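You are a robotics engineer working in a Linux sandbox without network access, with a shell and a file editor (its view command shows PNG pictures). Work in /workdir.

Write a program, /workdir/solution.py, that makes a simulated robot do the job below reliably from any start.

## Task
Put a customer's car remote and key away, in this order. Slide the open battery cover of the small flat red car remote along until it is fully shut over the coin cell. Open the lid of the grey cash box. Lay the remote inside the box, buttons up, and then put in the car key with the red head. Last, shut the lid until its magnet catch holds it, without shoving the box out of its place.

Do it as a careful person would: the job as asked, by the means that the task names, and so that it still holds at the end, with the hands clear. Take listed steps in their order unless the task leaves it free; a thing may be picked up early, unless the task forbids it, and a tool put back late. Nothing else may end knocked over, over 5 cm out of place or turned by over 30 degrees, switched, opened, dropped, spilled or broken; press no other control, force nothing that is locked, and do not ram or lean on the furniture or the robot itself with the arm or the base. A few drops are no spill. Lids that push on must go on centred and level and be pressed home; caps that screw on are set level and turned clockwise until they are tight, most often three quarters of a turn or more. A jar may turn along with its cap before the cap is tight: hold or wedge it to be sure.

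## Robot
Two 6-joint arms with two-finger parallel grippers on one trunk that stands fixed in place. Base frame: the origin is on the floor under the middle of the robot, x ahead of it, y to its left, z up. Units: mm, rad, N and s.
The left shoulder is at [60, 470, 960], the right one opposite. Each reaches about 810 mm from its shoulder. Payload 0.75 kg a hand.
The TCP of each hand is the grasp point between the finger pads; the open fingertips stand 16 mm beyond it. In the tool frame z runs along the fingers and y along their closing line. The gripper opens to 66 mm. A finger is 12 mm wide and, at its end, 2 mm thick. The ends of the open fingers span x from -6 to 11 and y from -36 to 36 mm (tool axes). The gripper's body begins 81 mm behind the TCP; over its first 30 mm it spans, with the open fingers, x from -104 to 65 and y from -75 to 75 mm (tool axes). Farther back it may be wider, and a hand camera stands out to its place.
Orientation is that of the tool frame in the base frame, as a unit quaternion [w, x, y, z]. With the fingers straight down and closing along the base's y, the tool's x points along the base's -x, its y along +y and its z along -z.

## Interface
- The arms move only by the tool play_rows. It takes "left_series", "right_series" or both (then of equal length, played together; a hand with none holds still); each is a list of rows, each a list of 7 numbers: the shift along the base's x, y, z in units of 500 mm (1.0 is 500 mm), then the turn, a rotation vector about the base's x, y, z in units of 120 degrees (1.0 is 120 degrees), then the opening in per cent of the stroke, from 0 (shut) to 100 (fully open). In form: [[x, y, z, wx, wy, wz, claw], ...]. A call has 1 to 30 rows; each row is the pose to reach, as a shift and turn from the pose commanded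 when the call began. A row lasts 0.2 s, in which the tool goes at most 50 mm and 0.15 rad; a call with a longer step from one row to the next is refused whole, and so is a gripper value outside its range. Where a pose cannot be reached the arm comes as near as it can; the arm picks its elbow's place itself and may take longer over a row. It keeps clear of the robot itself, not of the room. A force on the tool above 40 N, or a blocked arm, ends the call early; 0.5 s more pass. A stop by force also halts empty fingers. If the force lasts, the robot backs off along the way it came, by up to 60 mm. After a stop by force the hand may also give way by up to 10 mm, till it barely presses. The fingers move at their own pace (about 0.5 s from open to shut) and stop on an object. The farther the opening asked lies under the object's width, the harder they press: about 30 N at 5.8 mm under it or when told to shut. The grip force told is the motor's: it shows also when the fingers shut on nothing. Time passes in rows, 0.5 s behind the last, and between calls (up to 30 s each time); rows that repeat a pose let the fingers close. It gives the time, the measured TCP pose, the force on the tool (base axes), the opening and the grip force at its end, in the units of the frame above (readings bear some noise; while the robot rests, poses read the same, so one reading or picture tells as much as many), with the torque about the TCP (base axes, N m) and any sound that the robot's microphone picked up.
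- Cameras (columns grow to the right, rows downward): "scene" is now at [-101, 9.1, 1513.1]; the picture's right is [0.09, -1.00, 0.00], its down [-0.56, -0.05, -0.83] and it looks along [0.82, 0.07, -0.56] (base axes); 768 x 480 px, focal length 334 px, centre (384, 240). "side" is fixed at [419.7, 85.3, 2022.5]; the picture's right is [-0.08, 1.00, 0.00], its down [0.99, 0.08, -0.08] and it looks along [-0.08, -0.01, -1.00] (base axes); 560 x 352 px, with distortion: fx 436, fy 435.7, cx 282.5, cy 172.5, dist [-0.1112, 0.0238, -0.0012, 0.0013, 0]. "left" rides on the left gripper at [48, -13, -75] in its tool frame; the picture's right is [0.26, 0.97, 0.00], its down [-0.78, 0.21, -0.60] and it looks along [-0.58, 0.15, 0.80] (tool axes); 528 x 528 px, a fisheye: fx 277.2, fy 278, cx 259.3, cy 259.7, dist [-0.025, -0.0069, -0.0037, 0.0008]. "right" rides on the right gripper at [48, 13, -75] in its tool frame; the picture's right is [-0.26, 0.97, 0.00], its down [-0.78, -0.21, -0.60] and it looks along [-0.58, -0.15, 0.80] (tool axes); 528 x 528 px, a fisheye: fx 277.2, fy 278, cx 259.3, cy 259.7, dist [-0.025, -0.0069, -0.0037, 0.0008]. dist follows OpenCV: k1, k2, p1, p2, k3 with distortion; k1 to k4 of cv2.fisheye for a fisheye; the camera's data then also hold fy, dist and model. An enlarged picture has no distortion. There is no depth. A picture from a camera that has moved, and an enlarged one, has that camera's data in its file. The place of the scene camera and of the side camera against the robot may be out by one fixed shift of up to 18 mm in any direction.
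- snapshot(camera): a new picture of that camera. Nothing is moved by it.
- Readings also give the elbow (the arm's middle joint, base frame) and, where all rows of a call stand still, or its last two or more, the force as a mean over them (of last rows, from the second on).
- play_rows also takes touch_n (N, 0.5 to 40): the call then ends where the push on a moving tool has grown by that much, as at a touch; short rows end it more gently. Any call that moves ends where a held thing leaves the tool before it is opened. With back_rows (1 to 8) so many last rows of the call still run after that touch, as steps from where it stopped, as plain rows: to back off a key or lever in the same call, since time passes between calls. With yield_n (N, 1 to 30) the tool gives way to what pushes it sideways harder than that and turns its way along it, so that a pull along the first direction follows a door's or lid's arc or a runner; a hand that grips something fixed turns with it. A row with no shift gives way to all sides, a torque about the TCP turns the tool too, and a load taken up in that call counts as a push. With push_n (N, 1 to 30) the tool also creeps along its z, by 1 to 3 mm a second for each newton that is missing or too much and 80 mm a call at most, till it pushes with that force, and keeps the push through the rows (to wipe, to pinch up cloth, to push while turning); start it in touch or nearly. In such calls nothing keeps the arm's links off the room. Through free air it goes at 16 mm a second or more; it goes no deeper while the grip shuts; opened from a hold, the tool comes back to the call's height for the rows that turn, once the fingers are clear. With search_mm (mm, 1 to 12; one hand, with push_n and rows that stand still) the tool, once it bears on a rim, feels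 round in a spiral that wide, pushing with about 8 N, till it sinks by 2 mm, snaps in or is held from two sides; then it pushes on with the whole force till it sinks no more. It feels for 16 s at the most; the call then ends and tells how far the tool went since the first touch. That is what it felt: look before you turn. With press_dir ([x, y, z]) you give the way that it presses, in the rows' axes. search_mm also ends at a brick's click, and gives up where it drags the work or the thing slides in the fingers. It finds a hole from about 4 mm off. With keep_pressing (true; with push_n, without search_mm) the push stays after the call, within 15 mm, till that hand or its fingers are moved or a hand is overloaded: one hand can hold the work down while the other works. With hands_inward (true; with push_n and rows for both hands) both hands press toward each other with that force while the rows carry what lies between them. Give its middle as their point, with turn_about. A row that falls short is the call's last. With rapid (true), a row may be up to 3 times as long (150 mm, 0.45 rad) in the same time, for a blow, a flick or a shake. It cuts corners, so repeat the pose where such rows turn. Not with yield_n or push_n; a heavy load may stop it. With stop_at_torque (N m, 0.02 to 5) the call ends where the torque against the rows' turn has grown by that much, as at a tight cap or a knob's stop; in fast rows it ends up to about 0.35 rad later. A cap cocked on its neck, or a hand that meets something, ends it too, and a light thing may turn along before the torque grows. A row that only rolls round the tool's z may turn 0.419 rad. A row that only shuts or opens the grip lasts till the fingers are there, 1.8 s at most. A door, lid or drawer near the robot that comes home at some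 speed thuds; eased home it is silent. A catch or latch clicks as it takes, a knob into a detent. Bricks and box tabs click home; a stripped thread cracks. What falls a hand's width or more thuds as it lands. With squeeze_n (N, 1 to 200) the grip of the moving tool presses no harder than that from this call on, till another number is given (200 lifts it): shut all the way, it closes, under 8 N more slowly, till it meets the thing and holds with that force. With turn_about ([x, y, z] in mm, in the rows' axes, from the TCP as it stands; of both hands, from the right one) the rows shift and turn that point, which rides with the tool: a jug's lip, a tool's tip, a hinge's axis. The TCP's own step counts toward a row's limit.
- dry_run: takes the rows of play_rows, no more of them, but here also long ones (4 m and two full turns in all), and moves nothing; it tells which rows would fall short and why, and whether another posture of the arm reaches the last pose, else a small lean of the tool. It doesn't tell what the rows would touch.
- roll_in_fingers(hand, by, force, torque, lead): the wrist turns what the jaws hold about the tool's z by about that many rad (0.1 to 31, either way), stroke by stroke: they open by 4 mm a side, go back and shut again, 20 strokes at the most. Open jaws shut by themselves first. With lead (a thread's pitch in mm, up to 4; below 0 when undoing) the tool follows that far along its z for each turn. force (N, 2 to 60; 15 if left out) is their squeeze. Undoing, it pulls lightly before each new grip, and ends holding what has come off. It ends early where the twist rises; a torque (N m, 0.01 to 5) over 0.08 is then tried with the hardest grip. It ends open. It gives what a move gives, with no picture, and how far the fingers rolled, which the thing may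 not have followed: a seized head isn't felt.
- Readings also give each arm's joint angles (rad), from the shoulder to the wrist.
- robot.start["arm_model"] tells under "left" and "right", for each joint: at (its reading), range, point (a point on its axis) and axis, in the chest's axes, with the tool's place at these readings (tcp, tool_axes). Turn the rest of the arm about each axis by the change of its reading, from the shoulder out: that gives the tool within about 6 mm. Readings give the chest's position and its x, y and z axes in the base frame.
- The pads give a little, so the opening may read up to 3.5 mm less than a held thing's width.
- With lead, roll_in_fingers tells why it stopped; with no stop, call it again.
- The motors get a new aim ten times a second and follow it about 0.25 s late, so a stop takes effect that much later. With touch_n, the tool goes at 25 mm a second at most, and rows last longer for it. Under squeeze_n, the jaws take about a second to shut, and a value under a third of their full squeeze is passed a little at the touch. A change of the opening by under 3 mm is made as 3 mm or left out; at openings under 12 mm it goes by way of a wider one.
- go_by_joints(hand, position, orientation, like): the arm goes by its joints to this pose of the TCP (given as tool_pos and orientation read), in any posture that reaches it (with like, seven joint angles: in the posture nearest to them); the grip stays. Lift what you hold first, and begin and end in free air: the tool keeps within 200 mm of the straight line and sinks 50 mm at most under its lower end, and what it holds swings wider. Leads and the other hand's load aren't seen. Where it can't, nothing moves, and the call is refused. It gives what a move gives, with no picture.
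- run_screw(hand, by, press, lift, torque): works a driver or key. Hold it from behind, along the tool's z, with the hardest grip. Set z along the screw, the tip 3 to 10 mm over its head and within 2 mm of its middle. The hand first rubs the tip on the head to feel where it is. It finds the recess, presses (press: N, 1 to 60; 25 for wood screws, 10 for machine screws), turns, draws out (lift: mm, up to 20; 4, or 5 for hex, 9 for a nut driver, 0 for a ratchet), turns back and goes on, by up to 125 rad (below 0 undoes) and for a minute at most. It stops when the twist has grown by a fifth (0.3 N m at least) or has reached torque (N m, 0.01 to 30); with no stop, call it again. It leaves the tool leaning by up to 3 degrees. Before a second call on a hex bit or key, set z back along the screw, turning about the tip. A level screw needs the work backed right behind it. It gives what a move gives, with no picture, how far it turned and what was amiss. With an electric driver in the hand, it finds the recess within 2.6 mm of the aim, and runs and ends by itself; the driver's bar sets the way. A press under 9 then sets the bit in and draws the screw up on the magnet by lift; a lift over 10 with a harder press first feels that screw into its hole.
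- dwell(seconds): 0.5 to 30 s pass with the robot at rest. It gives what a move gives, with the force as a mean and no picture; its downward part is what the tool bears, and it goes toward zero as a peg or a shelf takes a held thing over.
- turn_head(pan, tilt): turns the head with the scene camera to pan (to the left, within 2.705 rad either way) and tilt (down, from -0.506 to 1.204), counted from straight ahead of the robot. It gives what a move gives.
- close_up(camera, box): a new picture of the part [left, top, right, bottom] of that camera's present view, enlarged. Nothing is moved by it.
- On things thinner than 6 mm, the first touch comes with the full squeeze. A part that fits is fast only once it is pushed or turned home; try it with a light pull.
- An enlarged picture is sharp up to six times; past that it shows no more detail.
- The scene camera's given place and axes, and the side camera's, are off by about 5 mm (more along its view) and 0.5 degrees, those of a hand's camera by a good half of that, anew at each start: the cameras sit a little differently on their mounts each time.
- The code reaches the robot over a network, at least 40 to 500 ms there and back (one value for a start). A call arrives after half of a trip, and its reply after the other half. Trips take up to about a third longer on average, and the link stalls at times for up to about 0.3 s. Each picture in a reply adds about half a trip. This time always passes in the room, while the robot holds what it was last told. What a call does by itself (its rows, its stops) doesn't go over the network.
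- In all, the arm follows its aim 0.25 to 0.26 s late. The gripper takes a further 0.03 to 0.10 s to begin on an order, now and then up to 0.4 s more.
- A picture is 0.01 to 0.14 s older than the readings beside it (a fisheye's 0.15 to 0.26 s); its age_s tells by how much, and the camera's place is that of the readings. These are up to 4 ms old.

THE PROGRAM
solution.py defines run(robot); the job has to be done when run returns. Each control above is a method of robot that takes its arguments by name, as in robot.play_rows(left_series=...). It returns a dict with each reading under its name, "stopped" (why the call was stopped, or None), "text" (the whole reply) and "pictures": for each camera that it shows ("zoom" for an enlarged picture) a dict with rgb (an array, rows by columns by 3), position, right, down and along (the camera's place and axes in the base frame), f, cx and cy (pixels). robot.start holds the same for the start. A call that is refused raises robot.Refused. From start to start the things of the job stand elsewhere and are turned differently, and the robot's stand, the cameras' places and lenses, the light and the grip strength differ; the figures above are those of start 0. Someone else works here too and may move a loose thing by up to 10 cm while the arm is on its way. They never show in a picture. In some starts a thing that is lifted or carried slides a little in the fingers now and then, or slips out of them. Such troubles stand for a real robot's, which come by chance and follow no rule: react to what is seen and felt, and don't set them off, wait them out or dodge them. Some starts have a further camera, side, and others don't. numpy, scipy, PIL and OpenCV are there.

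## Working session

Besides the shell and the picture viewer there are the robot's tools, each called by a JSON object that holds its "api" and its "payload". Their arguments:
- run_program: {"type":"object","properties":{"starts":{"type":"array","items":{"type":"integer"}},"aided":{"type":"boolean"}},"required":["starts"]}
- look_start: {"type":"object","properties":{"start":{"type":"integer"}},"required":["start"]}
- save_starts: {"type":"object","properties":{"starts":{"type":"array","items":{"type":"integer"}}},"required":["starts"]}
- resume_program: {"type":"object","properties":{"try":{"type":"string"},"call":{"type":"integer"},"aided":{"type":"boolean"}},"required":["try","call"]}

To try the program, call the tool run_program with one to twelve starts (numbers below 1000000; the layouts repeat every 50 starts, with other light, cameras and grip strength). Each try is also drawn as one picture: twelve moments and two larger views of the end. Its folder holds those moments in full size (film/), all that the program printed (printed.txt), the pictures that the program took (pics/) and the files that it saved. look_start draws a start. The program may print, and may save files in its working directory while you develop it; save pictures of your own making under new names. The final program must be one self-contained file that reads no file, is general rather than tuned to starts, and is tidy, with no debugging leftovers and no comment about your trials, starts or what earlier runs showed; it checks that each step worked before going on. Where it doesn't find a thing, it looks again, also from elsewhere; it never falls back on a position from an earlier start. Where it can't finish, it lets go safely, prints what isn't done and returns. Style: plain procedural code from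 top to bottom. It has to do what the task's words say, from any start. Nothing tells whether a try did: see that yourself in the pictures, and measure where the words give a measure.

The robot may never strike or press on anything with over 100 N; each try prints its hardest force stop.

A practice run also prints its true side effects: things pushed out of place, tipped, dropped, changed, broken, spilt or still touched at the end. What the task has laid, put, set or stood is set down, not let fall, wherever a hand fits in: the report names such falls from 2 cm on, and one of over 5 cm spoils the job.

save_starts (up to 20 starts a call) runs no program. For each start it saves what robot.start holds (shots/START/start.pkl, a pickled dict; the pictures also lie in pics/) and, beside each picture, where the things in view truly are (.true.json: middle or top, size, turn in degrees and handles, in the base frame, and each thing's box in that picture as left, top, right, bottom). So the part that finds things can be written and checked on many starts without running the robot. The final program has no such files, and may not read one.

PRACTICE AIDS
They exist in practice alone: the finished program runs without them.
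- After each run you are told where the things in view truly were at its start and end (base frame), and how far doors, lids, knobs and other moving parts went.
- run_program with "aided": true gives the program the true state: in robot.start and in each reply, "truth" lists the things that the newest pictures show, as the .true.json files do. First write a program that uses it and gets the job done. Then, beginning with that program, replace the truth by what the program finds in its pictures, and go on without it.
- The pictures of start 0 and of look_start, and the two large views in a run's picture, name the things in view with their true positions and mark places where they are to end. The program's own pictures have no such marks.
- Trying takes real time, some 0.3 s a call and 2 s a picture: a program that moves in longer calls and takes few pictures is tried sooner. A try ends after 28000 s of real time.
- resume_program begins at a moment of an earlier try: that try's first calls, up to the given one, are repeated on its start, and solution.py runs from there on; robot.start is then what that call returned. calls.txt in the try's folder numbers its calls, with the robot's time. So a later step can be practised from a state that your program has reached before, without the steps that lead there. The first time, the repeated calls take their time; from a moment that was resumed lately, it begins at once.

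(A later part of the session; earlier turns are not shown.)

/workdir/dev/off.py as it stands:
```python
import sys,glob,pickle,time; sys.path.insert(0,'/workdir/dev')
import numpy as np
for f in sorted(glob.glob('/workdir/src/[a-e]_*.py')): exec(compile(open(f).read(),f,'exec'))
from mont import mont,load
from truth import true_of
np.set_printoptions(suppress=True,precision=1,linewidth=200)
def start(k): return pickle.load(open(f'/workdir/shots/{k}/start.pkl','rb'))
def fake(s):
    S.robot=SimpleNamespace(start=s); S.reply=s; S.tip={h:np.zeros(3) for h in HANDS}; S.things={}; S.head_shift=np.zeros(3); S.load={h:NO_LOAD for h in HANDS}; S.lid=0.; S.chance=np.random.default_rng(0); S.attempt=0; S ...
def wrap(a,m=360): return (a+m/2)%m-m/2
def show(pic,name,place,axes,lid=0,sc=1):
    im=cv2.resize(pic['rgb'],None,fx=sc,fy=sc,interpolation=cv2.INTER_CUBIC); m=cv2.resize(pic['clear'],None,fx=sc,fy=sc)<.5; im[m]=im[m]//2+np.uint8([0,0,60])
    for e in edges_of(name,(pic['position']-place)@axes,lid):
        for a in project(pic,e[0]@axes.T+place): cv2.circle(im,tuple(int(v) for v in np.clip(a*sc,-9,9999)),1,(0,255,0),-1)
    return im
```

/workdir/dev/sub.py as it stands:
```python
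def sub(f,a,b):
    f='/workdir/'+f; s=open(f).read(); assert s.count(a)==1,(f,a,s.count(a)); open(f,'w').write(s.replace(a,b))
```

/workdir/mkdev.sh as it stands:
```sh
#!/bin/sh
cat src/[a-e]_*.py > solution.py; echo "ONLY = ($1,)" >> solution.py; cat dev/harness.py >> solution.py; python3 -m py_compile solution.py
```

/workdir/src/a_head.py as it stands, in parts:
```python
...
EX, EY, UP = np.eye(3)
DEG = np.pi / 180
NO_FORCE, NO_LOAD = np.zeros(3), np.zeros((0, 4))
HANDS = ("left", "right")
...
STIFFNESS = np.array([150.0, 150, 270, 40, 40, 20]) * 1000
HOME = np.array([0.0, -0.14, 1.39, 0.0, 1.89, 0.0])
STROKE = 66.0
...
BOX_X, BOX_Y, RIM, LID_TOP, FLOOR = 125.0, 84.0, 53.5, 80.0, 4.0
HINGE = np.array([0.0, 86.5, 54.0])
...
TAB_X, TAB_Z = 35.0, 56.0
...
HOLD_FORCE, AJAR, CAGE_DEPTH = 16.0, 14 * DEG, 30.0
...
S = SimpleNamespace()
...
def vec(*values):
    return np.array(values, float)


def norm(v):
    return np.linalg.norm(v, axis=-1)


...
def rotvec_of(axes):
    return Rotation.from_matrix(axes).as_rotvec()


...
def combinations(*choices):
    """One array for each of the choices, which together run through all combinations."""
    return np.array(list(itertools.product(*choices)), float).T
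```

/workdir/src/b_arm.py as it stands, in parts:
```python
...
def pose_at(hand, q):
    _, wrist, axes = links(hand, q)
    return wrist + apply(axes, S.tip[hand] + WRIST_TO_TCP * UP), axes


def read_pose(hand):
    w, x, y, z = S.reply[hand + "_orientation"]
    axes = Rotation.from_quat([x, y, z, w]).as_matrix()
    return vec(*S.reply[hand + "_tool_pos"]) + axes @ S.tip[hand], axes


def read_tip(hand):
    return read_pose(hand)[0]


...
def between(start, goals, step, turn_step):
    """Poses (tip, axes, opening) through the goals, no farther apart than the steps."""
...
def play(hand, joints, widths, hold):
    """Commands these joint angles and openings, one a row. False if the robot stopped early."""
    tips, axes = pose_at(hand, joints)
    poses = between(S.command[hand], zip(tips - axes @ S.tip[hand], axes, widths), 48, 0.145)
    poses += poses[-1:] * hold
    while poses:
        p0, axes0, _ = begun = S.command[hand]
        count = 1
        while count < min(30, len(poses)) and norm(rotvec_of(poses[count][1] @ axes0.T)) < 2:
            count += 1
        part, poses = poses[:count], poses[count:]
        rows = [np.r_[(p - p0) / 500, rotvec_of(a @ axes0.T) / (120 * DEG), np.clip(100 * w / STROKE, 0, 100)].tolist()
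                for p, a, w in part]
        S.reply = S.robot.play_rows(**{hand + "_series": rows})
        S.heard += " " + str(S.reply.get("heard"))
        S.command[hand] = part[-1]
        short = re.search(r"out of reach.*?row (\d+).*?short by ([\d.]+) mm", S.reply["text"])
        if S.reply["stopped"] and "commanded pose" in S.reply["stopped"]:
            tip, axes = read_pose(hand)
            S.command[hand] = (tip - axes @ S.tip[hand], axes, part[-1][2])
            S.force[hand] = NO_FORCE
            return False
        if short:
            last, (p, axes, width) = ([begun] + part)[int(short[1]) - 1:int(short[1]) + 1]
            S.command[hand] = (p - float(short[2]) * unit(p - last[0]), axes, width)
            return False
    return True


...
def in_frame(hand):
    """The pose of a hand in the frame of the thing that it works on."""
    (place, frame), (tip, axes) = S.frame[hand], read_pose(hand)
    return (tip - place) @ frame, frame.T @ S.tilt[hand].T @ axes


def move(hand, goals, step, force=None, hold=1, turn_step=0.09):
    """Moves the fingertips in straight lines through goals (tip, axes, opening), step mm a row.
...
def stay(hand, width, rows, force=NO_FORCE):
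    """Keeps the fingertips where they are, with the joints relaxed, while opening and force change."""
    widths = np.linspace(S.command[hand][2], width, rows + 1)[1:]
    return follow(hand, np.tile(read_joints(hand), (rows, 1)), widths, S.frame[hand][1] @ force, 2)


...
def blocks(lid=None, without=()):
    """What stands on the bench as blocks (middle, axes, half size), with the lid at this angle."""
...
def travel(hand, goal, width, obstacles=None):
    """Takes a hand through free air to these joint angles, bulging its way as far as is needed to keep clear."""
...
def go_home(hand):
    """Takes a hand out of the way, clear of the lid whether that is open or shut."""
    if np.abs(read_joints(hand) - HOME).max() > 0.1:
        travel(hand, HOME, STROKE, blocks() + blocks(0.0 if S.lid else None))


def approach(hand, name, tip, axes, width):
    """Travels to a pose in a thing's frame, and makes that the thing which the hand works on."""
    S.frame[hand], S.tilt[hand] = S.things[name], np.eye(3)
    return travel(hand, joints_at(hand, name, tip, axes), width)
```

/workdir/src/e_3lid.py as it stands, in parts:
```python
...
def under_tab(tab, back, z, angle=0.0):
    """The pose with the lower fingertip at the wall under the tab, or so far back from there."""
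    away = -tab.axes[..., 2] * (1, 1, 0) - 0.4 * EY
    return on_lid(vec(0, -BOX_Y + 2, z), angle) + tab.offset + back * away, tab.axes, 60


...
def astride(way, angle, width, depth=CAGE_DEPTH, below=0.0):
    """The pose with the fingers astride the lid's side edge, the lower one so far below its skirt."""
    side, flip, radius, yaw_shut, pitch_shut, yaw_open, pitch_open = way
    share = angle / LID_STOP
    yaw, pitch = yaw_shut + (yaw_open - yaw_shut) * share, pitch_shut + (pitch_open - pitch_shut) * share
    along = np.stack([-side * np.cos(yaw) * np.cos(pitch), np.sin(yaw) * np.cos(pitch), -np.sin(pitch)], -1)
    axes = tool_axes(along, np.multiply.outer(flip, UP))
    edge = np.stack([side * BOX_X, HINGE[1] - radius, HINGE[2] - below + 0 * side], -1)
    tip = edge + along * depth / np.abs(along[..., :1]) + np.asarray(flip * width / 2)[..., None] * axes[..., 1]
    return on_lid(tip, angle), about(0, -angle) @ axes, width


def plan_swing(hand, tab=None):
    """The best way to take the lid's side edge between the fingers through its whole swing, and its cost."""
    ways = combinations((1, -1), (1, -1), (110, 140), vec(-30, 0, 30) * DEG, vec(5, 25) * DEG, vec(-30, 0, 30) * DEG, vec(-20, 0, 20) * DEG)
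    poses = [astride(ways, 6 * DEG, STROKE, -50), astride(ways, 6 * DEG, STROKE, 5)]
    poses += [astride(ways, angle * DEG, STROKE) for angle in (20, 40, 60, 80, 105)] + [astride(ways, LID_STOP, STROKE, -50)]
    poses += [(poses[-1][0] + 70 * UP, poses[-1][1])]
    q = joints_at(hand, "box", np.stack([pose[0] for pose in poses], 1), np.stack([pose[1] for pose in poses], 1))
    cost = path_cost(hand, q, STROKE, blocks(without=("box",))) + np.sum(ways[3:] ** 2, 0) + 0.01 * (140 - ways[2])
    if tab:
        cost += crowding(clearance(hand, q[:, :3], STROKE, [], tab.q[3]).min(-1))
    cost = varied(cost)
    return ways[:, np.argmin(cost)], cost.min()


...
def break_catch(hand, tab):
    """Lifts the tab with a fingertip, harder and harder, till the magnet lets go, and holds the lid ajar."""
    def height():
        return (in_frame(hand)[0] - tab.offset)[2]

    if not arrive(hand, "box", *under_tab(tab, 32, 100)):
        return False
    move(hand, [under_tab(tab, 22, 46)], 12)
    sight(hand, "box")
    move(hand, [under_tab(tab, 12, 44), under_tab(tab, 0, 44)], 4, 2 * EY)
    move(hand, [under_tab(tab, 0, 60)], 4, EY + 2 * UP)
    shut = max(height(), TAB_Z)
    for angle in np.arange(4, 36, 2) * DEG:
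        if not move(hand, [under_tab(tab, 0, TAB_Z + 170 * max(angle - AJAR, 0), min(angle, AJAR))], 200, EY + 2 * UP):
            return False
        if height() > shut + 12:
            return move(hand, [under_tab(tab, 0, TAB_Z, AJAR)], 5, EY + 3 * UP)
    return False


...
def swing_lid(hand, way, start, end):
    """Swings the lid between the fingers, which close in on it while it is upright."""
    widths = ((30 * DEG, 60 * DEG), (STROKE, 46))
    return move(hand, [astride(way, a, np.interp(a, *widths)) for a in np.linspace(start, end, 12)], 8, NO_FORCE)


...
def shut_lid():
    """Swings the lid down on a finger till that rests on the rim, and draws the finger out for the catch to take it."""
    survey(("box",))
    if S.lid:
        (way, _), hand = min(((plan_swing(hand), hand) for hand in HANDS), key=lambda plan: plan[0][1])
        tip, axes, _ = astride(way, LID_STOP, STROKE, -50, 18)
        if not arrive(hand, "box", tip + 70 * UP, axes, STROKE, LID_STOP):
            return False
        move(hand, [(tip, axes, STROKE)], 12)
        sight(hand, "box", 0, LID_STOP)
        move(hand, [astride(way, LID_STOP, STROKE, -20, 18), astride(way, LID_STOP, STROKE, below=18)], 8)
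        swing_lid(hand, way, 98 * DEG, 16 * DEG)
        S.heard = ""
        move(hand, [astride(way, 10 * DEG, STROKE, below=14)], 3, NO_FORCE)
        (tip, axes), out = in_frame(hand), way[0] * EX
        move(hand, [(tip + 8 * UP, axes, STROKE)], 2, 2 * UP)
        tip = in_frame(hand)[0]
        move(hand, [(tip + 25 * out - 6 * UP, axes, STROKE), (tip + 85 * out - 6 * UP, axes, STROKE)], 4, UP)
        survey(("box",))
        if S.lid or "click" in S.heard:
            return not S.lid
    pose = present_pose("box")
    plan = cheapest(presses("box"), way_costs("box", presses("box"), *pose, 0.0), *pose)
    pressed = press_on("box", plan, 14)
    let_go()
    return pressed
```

```bash
cd /workdir; cat src/d_find.py; cut -c1-170 runs/041_start31/log.txt | sed -n 1,200p | grep -v SHORT | sed -n 28,75p
```

```text
# ---------------------------------------------------------------- looking for the things

def the_right_way(picture, name, place, axes):
    """Of a pose and its half turn, the one with the box's tab or the key's blade on the proper side."""
    measure = frontness if name == "box" else bladeness
    return max((axes, axes @ about(2, np.pi)), key=lambda a: measure(picture, place, a))


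def find(picture, camera, name):
    """Looks for a thing all over the bench and notes its pose. False if the picture doesn't show it."""
    known = name == "box" and name in S.things
    if known:
        yaws = yaw_of(S.things[name][1]) + np.arange(-30, 31, 5) * DEG
        place, axes, score, lid = max(((*search(picture, name, S.things[name][0], (110, 110), lid, yaws), lid)
                                       for lid in (0.0, LID_STOP)), key=lambda found: found[2])
    else:
        place, lid = search(picture, name, vec(490, 80, BENCH), (230, 500))[0], 0.0
        place, axes, score = search(picture, name, place, (30, 30))
    if score < 0.4:
        return False
    close = enlarged(picture, camera, place + (50 * UP if name == "box" else 0), 220 if name == "box" else 75)
    reaches = (12, 8, 6, 4, 3) if name == "box" else (4, 3, 2, 2)
    place, axes, quality, _ = fit(close, name, place, axes, reaches, vec(20, 20, 3, 0.01, 0.01, 0.2), place, lid)
    if quality < 0.45:
        return False
    if name != "remote" and not known:
        axes = the_right_way(close, name, place, axes)
    S.things[name] = (vec(*place[:2], BENCH), about(2, yaw_of(axes)))
    if name == "box":
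        S.lid = lid
    return True


def survey(names):
    """Finds things with the head's camera, or failing that with those of the hands from several places."""
    for hand in HANDS:
        go_home(hand)
    missing = list(names)
    for camera, spot in (("scene", None), ("left", None), ("right", None), ("left", (380, 200)), ("right", (380, -200))):
        if spot:
            travel(camera, joints_for(camera, vec(*spot, BENCH + 290), tool_axes(vec(0.3, 0, -1), EY)), STROKE)
        picture = snapshot(camera)
        if camera == "scene":
            S.view = picture
        missing = [name for name in missing if not find(picture, camera, name)]
        if spot:
            go_home(camera)
        if not missing:
            return
    raise Stuck("the " + " and the ".join(missing) + " can't be seen")


def best_fit(picture, place, axes, spread, tip, lid):
    """Fits the box from many poses scattered round the one given, and then round the best that were found."""
    def rank(found):
        rotation = found[1] @ axes.T
        change = np.r_[found[0] - tip - rotation @ (place - tip), rotvec_of(rotation)]
        return 0.006 * np.sum((change / spread) ** 2) - found[2]

    fits = [fit(picture, "box", place, axes, (14, 10, 7, 5, 3, 2), spread, tip, lid)]
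    for count, parents, scatter, reaches in ((24, 0, 1.0, (12, 8, 5, 3, 2)), (12, 4, 0.6, (7, 5, 3, 2)), (6, 2, 0.3, (4, 3, 2, 2))):
        seeds = fits[:parents] or [(place, axes, 0, lid)]
        for (p, a, _, angle), change in zip(itertools.cycle(seeds), scatter * spread * S.chance.normal(size=(count, 6))):
            p, a = tip + turn(change[3:]) @ (p - tip) + change[:3], turn(change[3:]) @ a
            fits.append(fit(picture, "box", p, a, reaches, spread, tip, angle if 0 < lid < LID_STOP else lid))
        fits.sort(key=rank)
    return fits[0]


def sight(hand, name, within=0, lid=0.0):
    """Corrects the frame that a hand works in by its own camera, and gives the picture.

    The thing is sought within so many mm, or else taken to be nearly in place. None if it isn't there.
    """
    picture, tip, tilt = snapshot(hand), read_tip(hand), S.tilt[hand]
    place, axes = S.frame[hand]
    spread = vec(12, 12, 8, 0.05, 0.05, 0.07) if within else vec(5, 5, 3, 0.025, 0.025, 0.04)
    if within > 35 or within and name != "box":
        turns = np.arange(-20, 21, 5) if name == "box" else np.arange(0, 360, 10)
        place, axes, score = search(picture, name, place, (within, within), lid, yaw_of(axes) + turns * DEG)
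        if score < 0.3:
            return None
    place, axes = tip + tilt @ (place - tip), tilt @ axes
    if name == "box":
        place, axes, quality, picture["lid"] = best_fit(picture, place, axes, spread, tip, lid)
    else:
        place, axes, quality, _ = fit(picture, name, place, axes, (6, 4, 3, 2, 1, 1), spread, tip)
    picture["pose"], picture["quality"] = (place, axes), quality
    if quality < 0.4:
        return None
    if name == "box" and not lid and facing_lock((picture["position"] - place) @ axes):
        offset = lock_offset(picture, place, axes)
        if offset is not None:
            place, axes = fit(picture, name, place + offset * axes[:, 0], axes, (4, 3, 2, 2), spread, tip)[:2]
    if name == "key" and within:
        axes = the_right_way(picture, name, place, axes)
    S.tilt[hand] = tilt = turn(np.cross(UP, axes[:, 2]))
    S.frame[hand] = (tip + (place - tip) @ tilt, about(2, yaw_of(tilt.T @ axes)))
    return picture


def arrive(hand, name, tip, axes, width, lid=0.0):
    """Brings a hand to a pose near a thing and sights it. False if it is gone from where it was."""
    if not approach(hand, name, tip, axes, width) or sight(hand, name, 30 if name == "box" else 50, lid) is None:
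        return False
    return abs(yaw_of(S.things[name][1].T @ S.frame[hand][1])) < 20 * DEG


def align_head_camera():
    """Each hand looks down at the box, which shows how far the head's camera is out against the arms."""
    survey(("box",))
    place, axes = S.things["box"]
    shifts = []
    for hand in HANDS:
        onward = unit((place - SHOULDER[hand]) * (1, 1, 0))
        back = max(50, norm((place - SHOULDER[hand])[:2]) - 530)
        pose = tool_axes(0.55 * onward - UP, np.cross(UP, onward))
        approach(hand, "box", (200 * UP - back * onward) @ axes, axes.T @ pose, STROKE)
        if sight(hand, "box", 50) is not None:
            shifts.append((S.frame[hand][0] - place) * (1, 1, 0))
        go_home(hand)
    if shifts:
        S.head_shift = np.mean(shifts, 0)
    S.box_home = (place + S.head_shift, axes)
   59 plan 7.9 right hold [-129.3  -35.3   -2.6] [ 4.8 -4.4 -7.6] tab 23.0 [-9.2  3.3 -2.1] way [ -1.   1. 140.] [-30.   5.   0.   0.]
   59 plan 321.4 left hold [129.3 -34.4  -2.5] [-4.8 -1.5 -8.6] tab -23.0 [ 7.6  4.4 -4.7] way [  1.   1. 140.] [0. 5. 0. 0.]
   59 plan 7.4 right hold [-129.3  -35.7   -2.5] [ 4.8 -5.6 -6.7] tab 23.0 [-8.5  4.9 -2.1] way [ -1.  -1. 110.] [-30.   5.   0.   0.]
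   59 plan 8.0 left hold [129.3 -34.8  -2.6] [-4.8 -3.  -8.2] tab -23.0 [ 9.2  3.3 -2.1] way [  1.   1. 140.] [-30.   5.   0.  20.]
   59 plan 151.1 right hold [-129.3  -34.8   -2.6] [ 4.8 -3.  -8.2] tab 23.0 [-8.8  3.2 -3.4] way [ -1.  -1. 140.] [0. 5. 0. 0.]
   59 plan 7.1 right hold [-129.3  -35.3   -2.6] [ 4.8 -4.4 -7.6] tab 23.0 [-9.2  3.3 -2.1] way [ -1.   1. 140.] [-30.   5.   0.   0.]
   59 plan 11.6 left hold [129.3 -34.4  -2.5] [-4.8 -1.5 -8.6] tab -23.0 [ 9.2  3.3 -2.1] way [  1.   1. 140.] [0. 5. 0. 0.]
   59 plan 6.4 right hold [-129.3  -35.7   -2.5] [ 4.8 -5.6 -6.7] tab 23.0 [-8.5  4.9 -2.1] way [ -1.  -1. 140.] [-30.   5.   0.   0.]
   59 plan 6.8 left hold [129.3 -34.8  -2.6] [-4.8 -3.  -8.2] tab -23.0 [ 9.2  3.3 -2.1] way [  1.   1. 140.] [-30.   5.   0.  20.]
   59 plan 323.3 left hold [129.4 -35.   -2.4] [-4.8  0.  -8.7] tab -23.0 [ 5.7  6.8 -4.7] way [  1.   1. 140.] [0. 5. 0. 0.]
   59 plan 8.0 right hold [-129.3  -35.3   -2.6] [ 4.8 -4.4 -7.6] tab 23.0 [-9.2  3.3 -2.1] way [ -1.   1. 140.] [-30.   5.   0.   0.]
   59 plan 15.2 left hold [129.3 -34.8  -2.6] [-4.8 -3.  -8.2] tab -23.0 [ 8.8  3.2 -3.4] way [  1.   1. 140.] [0. 5. 0. 0.]
   59 plan 6.6 right hold [-129.3  -35.7   -2.5] [ 4.8 -5.6 -6.7] tab 23.0 [-8.5  4.9 -2.1] way [ -1.  -1. 140.] [-30.   5.   0.   0.]
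   59 plan 6.9 left hold [129.3 -35.3  -2.6] [-4.8 -4.4 -7.6] tab -23.0 [ 9.2  3.3 -2.1] way [  1.   1. 140.] [-30.   5.   0.  20.]
   76  travel l e [-0.1 -4.1 -9.7] q [-0.49, 0.64, 0.84, -0.59, 1.37, -1.99]
   76 sight#7 box ok q0.92 lid0 d [-3.3  5.  -4.5] tilt [ 1.4 -0.3  0. ] tip [ 10.2  -3.5 173.8]
   79  move l at [  6.4  -0.7 110.7] w30.8 g0 F[-11 -23   4] e [ 1.9 -0.7 -8.3]
   79 sight#8 box ok q0.89 lid0 d [-4.   5.4 -4.3] tilt [ 1.4 -0.4  0. ] tip [  6.   -1.4 110.6]
   82  move l at [-3.8 -0.7 92.7] w30.8 g0 F[-1 -3  6] e [ 0.2 -0.7 -1.3]
   84  move l at [-4.1 -0.5 84.6] w30.0 g0 F[ -3 -12  17] e [-0.2 -0.5  3.5]
   85  stay l at [-4.  -0.6 84.8] w30.4 g0 F[-2 -6  3]
   87  stay l at [-3.7 -0.1 84.8] w8.0 g19 F[-4 -8  6]
   91  move l at [-5.8 30.7 87. ] w8.4 g20 F[-12 -19  -3] e [-1.6  2.2  2.2]
   92  stay l at [-5.5 31.  86.9] w8.4 g20 F[ 0  2 -4]
   94  stay l at [-4.6 31.1 86.8] w22.4 g0 F[ 0  3 -3]
   97  move l at [  2.6  33.5 164.5] w22.4 g0 F[ 0  1 -9] e [ 1.7 -0.  -0.2]
  102  travel l e [-2.3 -2.   4.1] q [0.0, -0.14, 1.39, 0.0, 1.89, 0.0]
  102 survey#9 {'b': [447, 87, 106]} lid 0 | lid -0.0 piv [361.0, 72.0, 935.0] cov 24.0 rem [339.0, -74.0, 886.0] key [344.0, 342.0, 883.0]
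  102 move_box off [-2.4 -1.5] -5.9
  102 plan 6.6 right hold [-129.3  -35.3   -2.6] [ 4.8 -4.4 -7.6] tab 23.0 [-8.5  4.9 -2.1] way [ -1.   1. 140.] [-30.   5.   0.   0.]
  102 plan 6.6 right hold [-129.3  -35.3   -2.6] [ 4.8 -4.4 -7.6] tab 23.0 [-8.5  4.9 -2.1] way [ -1.   1. 140.] [-30.   5.   0.   0.]
  112  travel r e [ -1.5   0.7 -11.8] q [0.66, 0.74, 0.86, 0.37, 0.92, 1.89]
  112 sight#10 box ok q1.00 lid0 d [-0.4  4.6  1.6] tilt [2.9 1.7 0. ] tip [-130.3  -41.3  119. ]
  114  move r at [-144.7  -36.6   82.6] w0.0 g18 F[ 10 -22   2] e [-3.4 -1.3 -9.8]
  115  move r at [-139.1  -34.4   71.1] w0.0 g18 F[ 1 -4  6] e [0.2 0.8 1.7]
  115 sight#11 box ok q1.00 lid0 d [5.2 5.5 0.8] tilt [2.4 1.3 0. ] tip [-138.4  -30.9   72. ]
  118  move r at [-126.   -33.9   63.7] w0.0 g18 F[-9 18 -2] e [ 2.2  1.4 -0.7]
  121  move r at [-124.6  -35.7   46.5] w0.0 g18 F[ 0 -5  9] e [ 0.7 -0.4  4.1]
  123  move r at [-123.2  -31.7   46.8] w0.0 g18 F[-14  13  22] e [-0.6  3.9  0.3]
  123 hold_box r True lid -0.0
  131  travel l e [ 2.5  1.6 -8. ] q [-0.19, 0.96, 0.88, -1.36, 1.56, -2.86]
  131 sight#13 box ok q0.71 lid0 d [-4.6 11.  -4.3] tilt [0.8 1.1 0. ] tip [  31.1 -115.9  125.6]
  135  move l at [  35.  -101.8   70. ] w60.0 g0 F[-2 -5  5] e [ 1.3  1.  -5.3]
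  135 sight#14 box ok q0.77 lid0 d [-9.5  8.2 -5.5] tilt [1.2 0.9 0. ] tip [  37.1 -107.    71.2]
  139  move l at [ 17.2 -82.7  67.6] w60.0 g0 F[-10 -22  -7] e [ 2.1  0.5 -5.8]
  141  move l at [ 16.2 -83.8  85.1] w60.8 g2 F[  2   3 -10] e [ 1.1 -0.6 -4.2]
  142  move l at [ 17.5 -82.1  85.6] w61.6 g3 F[  0  -4 -14] e [  2.4   0.5 -11.5]
  143  move l at [ 17.2 -82.3  85.8] w61.9 g5 F[ -3 -13 -17] e [  2.1  -0.2 -17.1]
```

```bash
cd /workdir; cut -c1-190 runs/041_start31/log.txt | sed -n '/143  move l at/,$p' | head -60; ls runs/041_start31 runs/041_start31/film; grep -n "" runs/041_start34/calls.txt | sed -n 50,75p | cut -c1-120
```

```text
  143  move l at [ 17.2 -82.3  85.8] w61.9 g5 F[ -3 -13 -17] e [  2.1  -0.2 -17.1]
  144  move l at [ 17.3 -82.4  86.1] w61.9 g4 F[-12 -26 -19] e [  2.2  -1.1 -22.7]
  144  move l at [ 17.3 -81.6  86.9] w61.9 g5 F[-12 -24 -22] e [  2.2  -1.3 -27.7]
  145  move l at [ 17.6 -81.7  87.4] w61.9 g5 F[ -9 -19 -26] e [  2.5  -2.5 -33. ]
  145 STOP stopped in row 2 (left hand): the force on the tool passed its limit at 40 N (the readings
  146  move l at [ 18.8 -80.9  85. ] w61.2 g3 F[ 4  5 -1] e [  3.7  -3.2 -41.1]
  146 break_catch l False lid 0.1
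  148  move l at [ 17.2 -83.1  82.1] w60.0 g0 F[ -6 -11   1] e [-1.7 -2.2  2.7]
  148 == opening the box False
  149  stay l at [ 15.8 -84.5  83. ] w63.8 g0 F[-11 -18  -6]
  151  move l at [  58.  -109.1  101. ] w63.8 g0 F[-1 -1 -8] e [-0.6 -0.9  7.7]
  153  stay r at [-121.9  -50.6   92.1] w13.7 g0 F[ 2 -4 -5]
  155  move r at [-131.6  -69.8  232.4] w13.7 g0 F[ -1   3 -10] e [ -4.6 -24.   63.3]
  164  travel l e [-2.6 -0.6 15.7] q [0.0, -0.14, 1.39, 0.0, 1.89, 0.0]
  169  travel r e [19.1  4.6 67.6] q [0.0, -0.14, 1.39, 0.0, 1.89, 0.0]
  169 survey#16 {'b': [437, 94, 108], 'r': [347, -84, -112], 'k': [357, 315, 114]} lid 0 | lid -0.0 piv [352.0, 77.0, 935.0] cov 24.0 rem [339.0, -74.0, 886.0] key [344.0, 342.0, 883.0]
  184  travel l e [ 3.6  1.3 10.6] q [-1.29, 0.79, 0.86, 0.56, 1.12, 2.08]
  184 sight#17 remote ok q1.00 lid0 d [-5.7  4.8 -3.5] tilt [0.1 0.  0. ] tip [ -0.1  -9.2 113.1]
  186  move l at [-1.6 -7.  43.4] w63.8 g0 F[4 3 6] e [-1.6 -2.5  4.4]
  186 sight#18 remote ok q0.99 lid0 d [-7.6  4.9 -3.8] tilt [ 0.1 -0.3  0. ] tip [-2.2 -5.3 43.7]
  188  move l at [-3.4  4.8 15.1] w63.8 g0 F[-12 -11   2] e [-3.4  0.8  1. ]
  190  move l at [-4.   4.5  5.1] w62.7 g0 F[ 0  0 13] e [-4.   0.5  4.1]
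  191  stay l at [-4.2  4.6  5.3] w63.5 g0 F[11  7  4]
  193  stay l at [-4.1  4.   5.3] w39.1 g22 F[12  8  3]
  196  move l at [ -1.6 -14.4  75.1] w39.1 g23 F[-2  0 -9] e [-1.6  0.6 -6.9]
  208  travel l e [-2.8  0.3  6. ] q [0.25, -0.06, 2.08, -0.74, 1.05, -1.49]
  211  move l at [307.4 -29.8  22.4] w38.8 g21 F[ 2 -2  7] e [-0.5 10.2  4.4]
  214  move l at [302.3 -33.1  10.2] w39.1 g21 F[ 2  1 21] e [-2.2  7.6 11.1]
  216  stay l at [302.8 -22.5  10.9] w54.0 g0 F[-2 -5 -8]
  218  move l at [319.2 -10.3  85.7] w54.0 g0 F[ -2  -1 -10] e [-0.3  8.7  4.8]
  218 sight#19 remote ok q0.98 lid0 d [0. 0. 0.] tilt [1.8 0.9 0. ] tip [  8.6 -21.2  87.6]
  218 carry remote l c3 True
  225  travel l e [-0.9 -1.   6.2] q [0.0, -0.14, 1.39, 0.0, 1.89, 0.0]
  225 SHORT right row 1 (row 1: joint 5 at its end (1 is at the shoulder); short by 25.0 mm and 0.035 rad)
  226  travel r e [14.2  5.2 75.6] q [0.0, -0.14, 1.39, 0.0, 1.89, 0.0]
  226 survey#20 {'b': [437, 94, 108]} lid 0 | lid -0.0 piv [352.0, 77.0, 935.0] cov 23.9 rem [361.0, 395.0, 886.0] key [344.0, 342.0, 883.0]
  226 plan 6.5 right hold [-129.3  -35.7   -2.5] [ 4.8 -5.6 -6.7] tab 23.0 [-8.5  4.9 -2.1] way [ -1.  -1. 140.] [-30.   5.   0.   0.]
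  226 plan 6.9 right hold [-129.3  -35.3   -2.6] [ 4.8 -4.4 -7.6] tab 23.0 [-8.5  4.9 -2.1] way [ -1.  -1. 140.] [-30.   5.   0.  20.]
  226 SHORT right row 1 (row 1: joint 5 at its end (1 is at the shoulder); short by 36.0 mm and 0.052 rad)
  230  travel r e [-196.7 -450.3  203.7] q [0.68, 0.75, 0.84, 0.38, 0.93, 1.88]
  230 hold_box r False lid -0.0
  230 == opening the box False
  230 SHORT right row 1 (row 1: joint 5 at its end (1 is at the shoulder); short by 30.0 mm and 0.017 rad)
  232  travel r e [16.1  5.8 78.4] q [0.0, -0.14, 1.39, 0.0, 1.89, 0.0]
  232 survey#22 {'b': [437, 94, 108], 'r': [368, 390, -147], 'k': [357, 315, 113]} lid 0 | lid -0.0 piv [352.0, 77.0, 935.0] cov 23.9 rem [361.0, 395.0, 886.0] key [344.0, 342.0, 883.0]
  232 plan 8.3 right hold [-129.3  -35.3   -2.6] [ 4.8 -4.4 -7.6] tab 23.0 [-8.5  4.9 -2.1] way [ -1.   1. 110.] [-30.  25.   0.   0.]
  232 plan 8.3 right hold [-129.3  -60.7   -2.5] [ 4.8 -5.6 -6.7] tab 23.0 [-8.1  4.7 -3.4] way [ -1.   1. 140.] [-30.   5.   0. -20.]
  232 SHORT right row 1 (row 1: joint 5 at its end (1 is at the shoulder); short by 37.0 mm and 0.035 rad)
  238  travel r e [-217.6 -455.3  206.2] q [0.68, 0.75, 0.91, 0.39, 0.72, 1.76]
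  238 hold_box r False lid -0.0
  238 == opening the box False
  238 SHORT right row 1 (row 1: joint 5 at its end (1 is at the shoulder); short by 30.0 mm and 0.017 rad)
  240  travel r e [19.2  8.2 80.5] q [0.0, -0.14, 1.39, 0.0, 1.89, 0.0]
  240 survey#24 {'b': [437, 94, 108], 'r': [368, 390, -147], 'k': [357, 315, 113]} lid 0 | lid -0.0 piv [352.0, 77.0, 935.0] cov 23.9 rem [361.0, 395.0, 886.0] key [344.0, 342.0, 883.0]
  240 plan 8.3 right hold [-129.3  -35.3   -2.6] [ 4.8 -4.4 -7.6] tab 23.0 [-8.5  4.9 -2.1] way [ -1.  -1. 140.] [-30.   5.   0. -20.]
  240 plan 6.9 right hold [-129.3  -35.7   -2.5] [ 4.8 -5.6 -6.7] tab 23.0 [-8.5  4.9 -2.1] way [ -1.   1. 140.] [-30.   5.   0.  20.]
  240 SHORT right row 1 (row 1: joint 5 at its end (1 is at the shoulder); short by 35.0 mm and 0.035 rad)
  247  travel r e [-191.6 -446.5  208. ] q [0.7, 0.66, 1.06, 0.4, 0.66, 1.75]
  247 hold_box r False lid -0.0
  247 == opening the box False
runs/041_start31:
calls.txt
film
film.png
log.pkl
log.txt
pics
printed.txt
solution.py

runs/041_start31/film:
00_0s.png
01_21s.png
02_46s.png
03_82s.png
04_101s.png
05_123s.png
06_146s.png
07_169s.png
08_201s.png
09_231s.png
10_240s.png
11_256s.png
50:50 110.5 s play_rows
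51:51 117.5 s play_rows
52:52 118.6 s play_rows
53:53 123.5 s play_rows
54:54 128.5 s play_rows
55:55 128.6 s snapshot
56:56 129.0 s close_up
57:57 129.3 s snapshot
58:58 129.7 s close_up
59:59 134.0 s play_rows
60:60 136.6 s play_rows
61:61 136.8 s snapshot
62:62 141.0 s play_rows
63:63 141.1 s snapshot
64:64 146.3 s play_rows
65:65 153.1 s play_rows
66:66 154.9 s play_rows
67:67 157.4 s play_rows
68:68 159.2 s play_rows
69:69 164.5 s play_rows
70:70 169.9 s play_rows
71:71 175.0 s play_rows
72:72 177.4 s play_rows
73:73 177.6 s snapshot
74:74 177.9 s close_up
75:75 178.2 s snapshot
```

```bash
cd /workdir; grep -h STOP runs/041_start31/printed.txt | cut -c1-100 >/dev/null; grep -rhoi "stopped in row[^\"]\{0,420\}" runs/0[0-3]*/printed.txt | sort | uniq -c | sort -rn | head -3 | cut -c1-520; cat > dev/t16.py <<'E'
import pickle,sys
exec("".join(open(f).read() for f in sorted(__import__('glob').glob('src/[a-e]_*.py'))))
np.set_printoptions(suppress=True,precision=2,linewidth=200)
S.tip={h:vec(3,0,17) for h in HANDS}
for h,q in (('left',[-0.19,1.1,0.88,-1.36,1.56,-2.86]),('right',[0.49,0.42,2.01,2.14,0.74,2.28])):
    q=vec(*q); p,a=pose_at(h,q)
    J=np.array([np.r_[(pose_at(h,q+1e-5*d)[0]-p),rotvec_of(pose_at(h,q+1e-5*d)[1]@a.T)]/1e-5 for d in np.eye(6)]).T
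    C=J[:3]/STIFFNESS@J[:3].T
    print(h,p,a[:,2]); print(C)
    dq=np.linalg.solve(J,vec(0,0,33,0,0,0)); print('dq',dq)
    f=np.linalg.solve(C,vec(0,0,33)); print('point force',f)
    print('rigid reading',np.linalg.solve(J.T,dq*STIFFNESS))
    fr=np.sign(dq)*vec(4,19,10,5,7,4)/1000*STIFFNESS; print('friction reading',np.linalg.solve(J.T,fr))
E
python3 dev/t16.py
```

```text
      2 stopped in row 4 (right hand): the force on the tool passed its limit at 40 N (the readings are from after the stop); the commanded pose is now the measured one
      1 stopped in row 8 (right hand): the force on the tool passed its limit at 40 N (the readings are from after the stop); the commanded pose is now the measured one
      1 stopped in row 7 (right hand): the force on the tool passed its limit at 40 N (the readings are from after the stop); the commanded pose is now the measured one
left [545.18 160.47 936.41] [-0.26 -0.95 -0.2 ]
[[ 1.84  0.71  0.18]
 [ 0.71  1.69 -0.27]
 [ 0.18 -0.27  3.29]]
dq [-0.   -0.06 -0.01  0.    0.01 -0.06]
point force [-1.96  2.46 10.33]
rigid reading [  -8.14    2.04   17.42 3678.32   72.94 1530.96]
friction reading [   10.07    -2.47     5.82  1411.96   246.54 -2521.15]
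right [ 432.61 -134.33  942.  ] [ 0.4   0.86 -0.32]
[[ 1.56 -1.02  0.26]
 [-1.02  1.3   0.6 ]
 [ 0.26  0.6   2.91]]
dq [-0.   -0.09 -0.02 -0.1  -0.06  0.14]
point force [-16.57 -20.92  17.17]
rigid reading [     9.23    -12.08     69.23 -16568.74  14057.95   7599.44]
friction reading [    4.89     0.08    10.95 -2385.45  1629.07  1013.41]
```

View /workdir/runs/041_start31/film/06_146s.png

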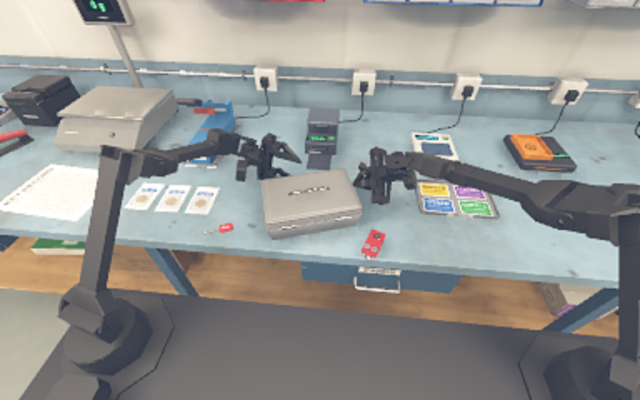

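```bash
cd /workdir; cat > dev/p1.py <<'E'
exec(open('dev/sub.py').read())
sub('src/b_arm.py','''            tip, axes = read_pose(hand)
            S.command[hand] = (tip - axes @ S.tip[hand], axes, part[-1][2])
            S.force[hand] = NO_FORCE
            return False
''','''            for each in HANDS:
                S.command[each], S.force[each] = (*tcp_pose(each, *read_pose(each)), S.command[each][2]), NO_FORCE
            return False
''')
sub('src/b_arm.py','''    tips, axes = pose_at(hand, joints)
    poses = between(S.command[hand], zip(tips - axes @ S.tip[hand], axes, widths), 48, 0.145)
''','''    poses = between(S.command[hand], zip(*tcp_pose(hand, *pose_at(hand, joints)), widths), 48, 0.145)
''')
sub('src/b_arm.py','''def read_pose(hand):''','''def tcp_pose(hand, tip, axes):
    return tip - axes @ S.tip[hand], axes


def read_pose(hand):''')
sub('src/b_arm.py','''        travel(hand, HOME, STROKE, blocks() + blocks(0.0 if S.lid else None))
''','''        travel(hand, HOME, STROKE, blocks() + blocks(0.0 if S.lid else None))
    tip, axes = pose_at(hand, HOME)
    if 25 < norm(read_tip(hand) - tip) < 120:
        place, (x, y, z, w) = tcp_pose(hand, tip, axes)[0], Rotation.from_matrix(axes).as_quat().tolist()
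        S.reply = S.robot.go_by_joints(hand=hand, position=place.tolist(), orientation=[w, x, y, z])
        S.command[hand] = (place, axes, S.command[hand][2])
''')
sub('src/e_3lid.py','''    shut = max(height(), TAB_Z)
    for angle in np.arange(4, 36, 2) * DEG:
        if not move(hand, [under_tab(tab, 0, TAB_Z + 170 * max(angle - AJAR, 0), min(angle, AJAR))], 200, EY + 2 * UP):
            return False
        if height() > shut + 12:
            return move(hand, [under_tab(tab, 0, TAB_Z, AJAR)], 5, EY + 3 * UP)
    return False
''','''    shut = height()
    for force in range(8, 32, 2):
        if not stay(hand, 60, 1, force * (UP + 0.12 * EY)):
            return False
        if height() > shut + 12:
            return move(hand, [under_tab(tab, 0, TAB_Z, AJAR)], 5, EY + 3 * UP)
    return False
''')
sub('src/e_3lid.py','''    """The best way to take the lid's side edge between the fingers through its whole swing, and its cost."""
    ways = combinations((1, -1), (1, -1), (110, 140), vec(-30, 0, 30) * DEG, vec(5, 25) * DEG, vec(-30, 0, 30) * DEG, vec(-20, 0, 20) * DEG)
''','''    """The best way to take the lid's side edge between the fingers through its whole swing, and its cost.

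    Without a hand at the tab it is for shutting, which ends on a finger that slopes down enough to shed the lid.
    """
    yaws, pitches = vec(-30, 0, 30) * DEG, vec(-20, 0, 20) * DEG
    ways = combinations((1, -1), (1, -1), (110, 140), yaws, (vec(5, 25) if tab else vec(28)) * DEG, yaws, pitches)
''')
sub('src/e_3lid.py','''        swing_lid(hand, way, 98 * DEG, 16 * DEG)
        S.heard = ""
        move(hand, [astride(way, 10 * DEG, STROKE, below=14)], 3, NO_FORCE)
        (tip, axes), out = in_frame(hand), way[0] * EX
        move(hand, [(tip + 8 * UP, axes, STROKE)], 2, 2 * UP)
        tip = in_frame(hand)[0]
        move(hand, [(tip + 25 * out - 6 * UP, axes, STROKE), (tip + 85 * out - 6 * UP, axes, STROKE)], 4, UP)
''','''        swing_lid(hand, way, 98 * DEG, 16 * DEG)
        S.heard = ""
        move(hand, [astride(way, 8 * DEG, STROKE, below=16)], 3, NO_FORCE)
        (tip, axes), out = in_frame(hand), way[0] * EX
        move(hand, [(tip + 12 * UP, axes, STROKE)], 2, 2 * UP)
        move(hand, [(tip + 12 * UP + 85 * out, axes, STROKE)], 14, UP)
''')
sub('src/e_3lid.py','''    edge = np.stack([side * BOX_X, HINGE[1] - radius, HINGE[2] - below + 0 * side], -1)
    tip = edge + along * depth / np.abs(along[..., :1])''','''    edge = np.stack([side * BOX_X, HINGE[1] - radius, HINGE[2] - below + 0 * side], -1)
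    tip = edge + along * depth / np.abs(along[..., :1])''')
E
python3 dev/p1.py; sh mkdev.sh 0,1,2,3,4,5; sed -n 1,40p dev/t11.py
```

```text
exec(open('/workdir/dev/off.py').read())
def layout(i):
    s=start(i); fake(s)
    t,T=true_of(i); S.tip={h:vec(3,0,17) for h in HANDS}; S.attempt=0; S.chance=np.random.default_rng(0); S.lid=0.; S.things={}
    S.box_place=None; S.view=prepared(s['pictures']['scene'],'scene')
    for n in t:
        c=vec(*t[n][:2],BENCH); A=about(2,t[n][2]*DEG); S.things[n]=(c-(n=='key')*20.5*A[:,0],A)
    return t
def lidtxt():
    c,h,hold,tab,way=plan_opening(); z=tab.axes[:,2]; hz=hold.axes[:,2]
    return c,f" | hold {h[0]} {hold.point[0]:4.0f} {hold.point[1]:3.0f} l{np.degrees(np.arcsin(hz@np.cross(UP,hold.out))):3.0f} {hold.cost:3.0f} tab {tab.x:3.0f} y{np.degrees(np.arctan2(-z[0],z[1])):3.0f} p{-np.degrees(np.arcsin(z[2])):2.0f} {tab.cost:3.0f} sw {way[0]:2.0f} {c-hold.cost-tab.cost:3.0f}"
def settle(n,onward):
    o=''
    for _ in range(4):
        d=plan_detour(n,onward)
        if not d: break
        a,p=d; o+=f" {a.__name__}{p.hand[0].upper()}({p.place[0]:.0f},{p.place[1]:.0f}{',lid' if p.place[2]>900 else ''})"; S.things[n]=(p.place,p.turn)
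    return o
def one(i):
    t=layout(i); t0=time.time(); S.box_home=S.things['box']
    f=lambda *poses: way_costs("remote", pinches(), *poses, 0.0).min((0, 2))
    o=f"{i:2d}"+settle('remote',f)+f" cov {f(*present_pose('remote'))[0]:.0f} |"
    for _ in range(2):
        for n in ('remote','key'): x=settle(n,stowing_cost(n)); o+=(' '+n[0]+x)*bool(x)
        pl=better_box_pose()
        if pl is None: break
        o+=f" box{(pl[0]-S.box_home[0])[:2].round()}{yaw_of(S.box_home[1].T@pl[1])/DEG:.0f}"; S.things['box']=pl
    c,x=lidtxt()
    if c>6: o+=x
    S.lid=LID_STOP
    for n in ('remote','key'):
        o+=' |'+settle(n,stowing_cost(n)); places,turns,cost=poses_in_box(n)
        d=cheapest(grips(n), cost + way_costs(n, grips(n), *present_pose(n), LID_STOP), places, turns); o+=f" {d.hand[0]} {d.cost:.0f}"
        S.things[n]=(d.place,d.turn)
    return o+f" {time.time()-t0:.0f}s"
if __name__=='__main__':
    from multiprocessing import Pool
    for o in Pool(2).map(one,[int(a) for a in sys.argv[1:]] or range(50)): print(o)
```

```bash
cd /workdir; sed -i 's/widths = ((30 \* DEG, 60 \* DEG), (STROKE, 46))/widths = ((40 * DEG, 70 * DEG), (STROKE, 48))/' src/e_3lid.py; sh mkdev.sh 0,1,2,3,4,5
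```

```text
(no output)
```

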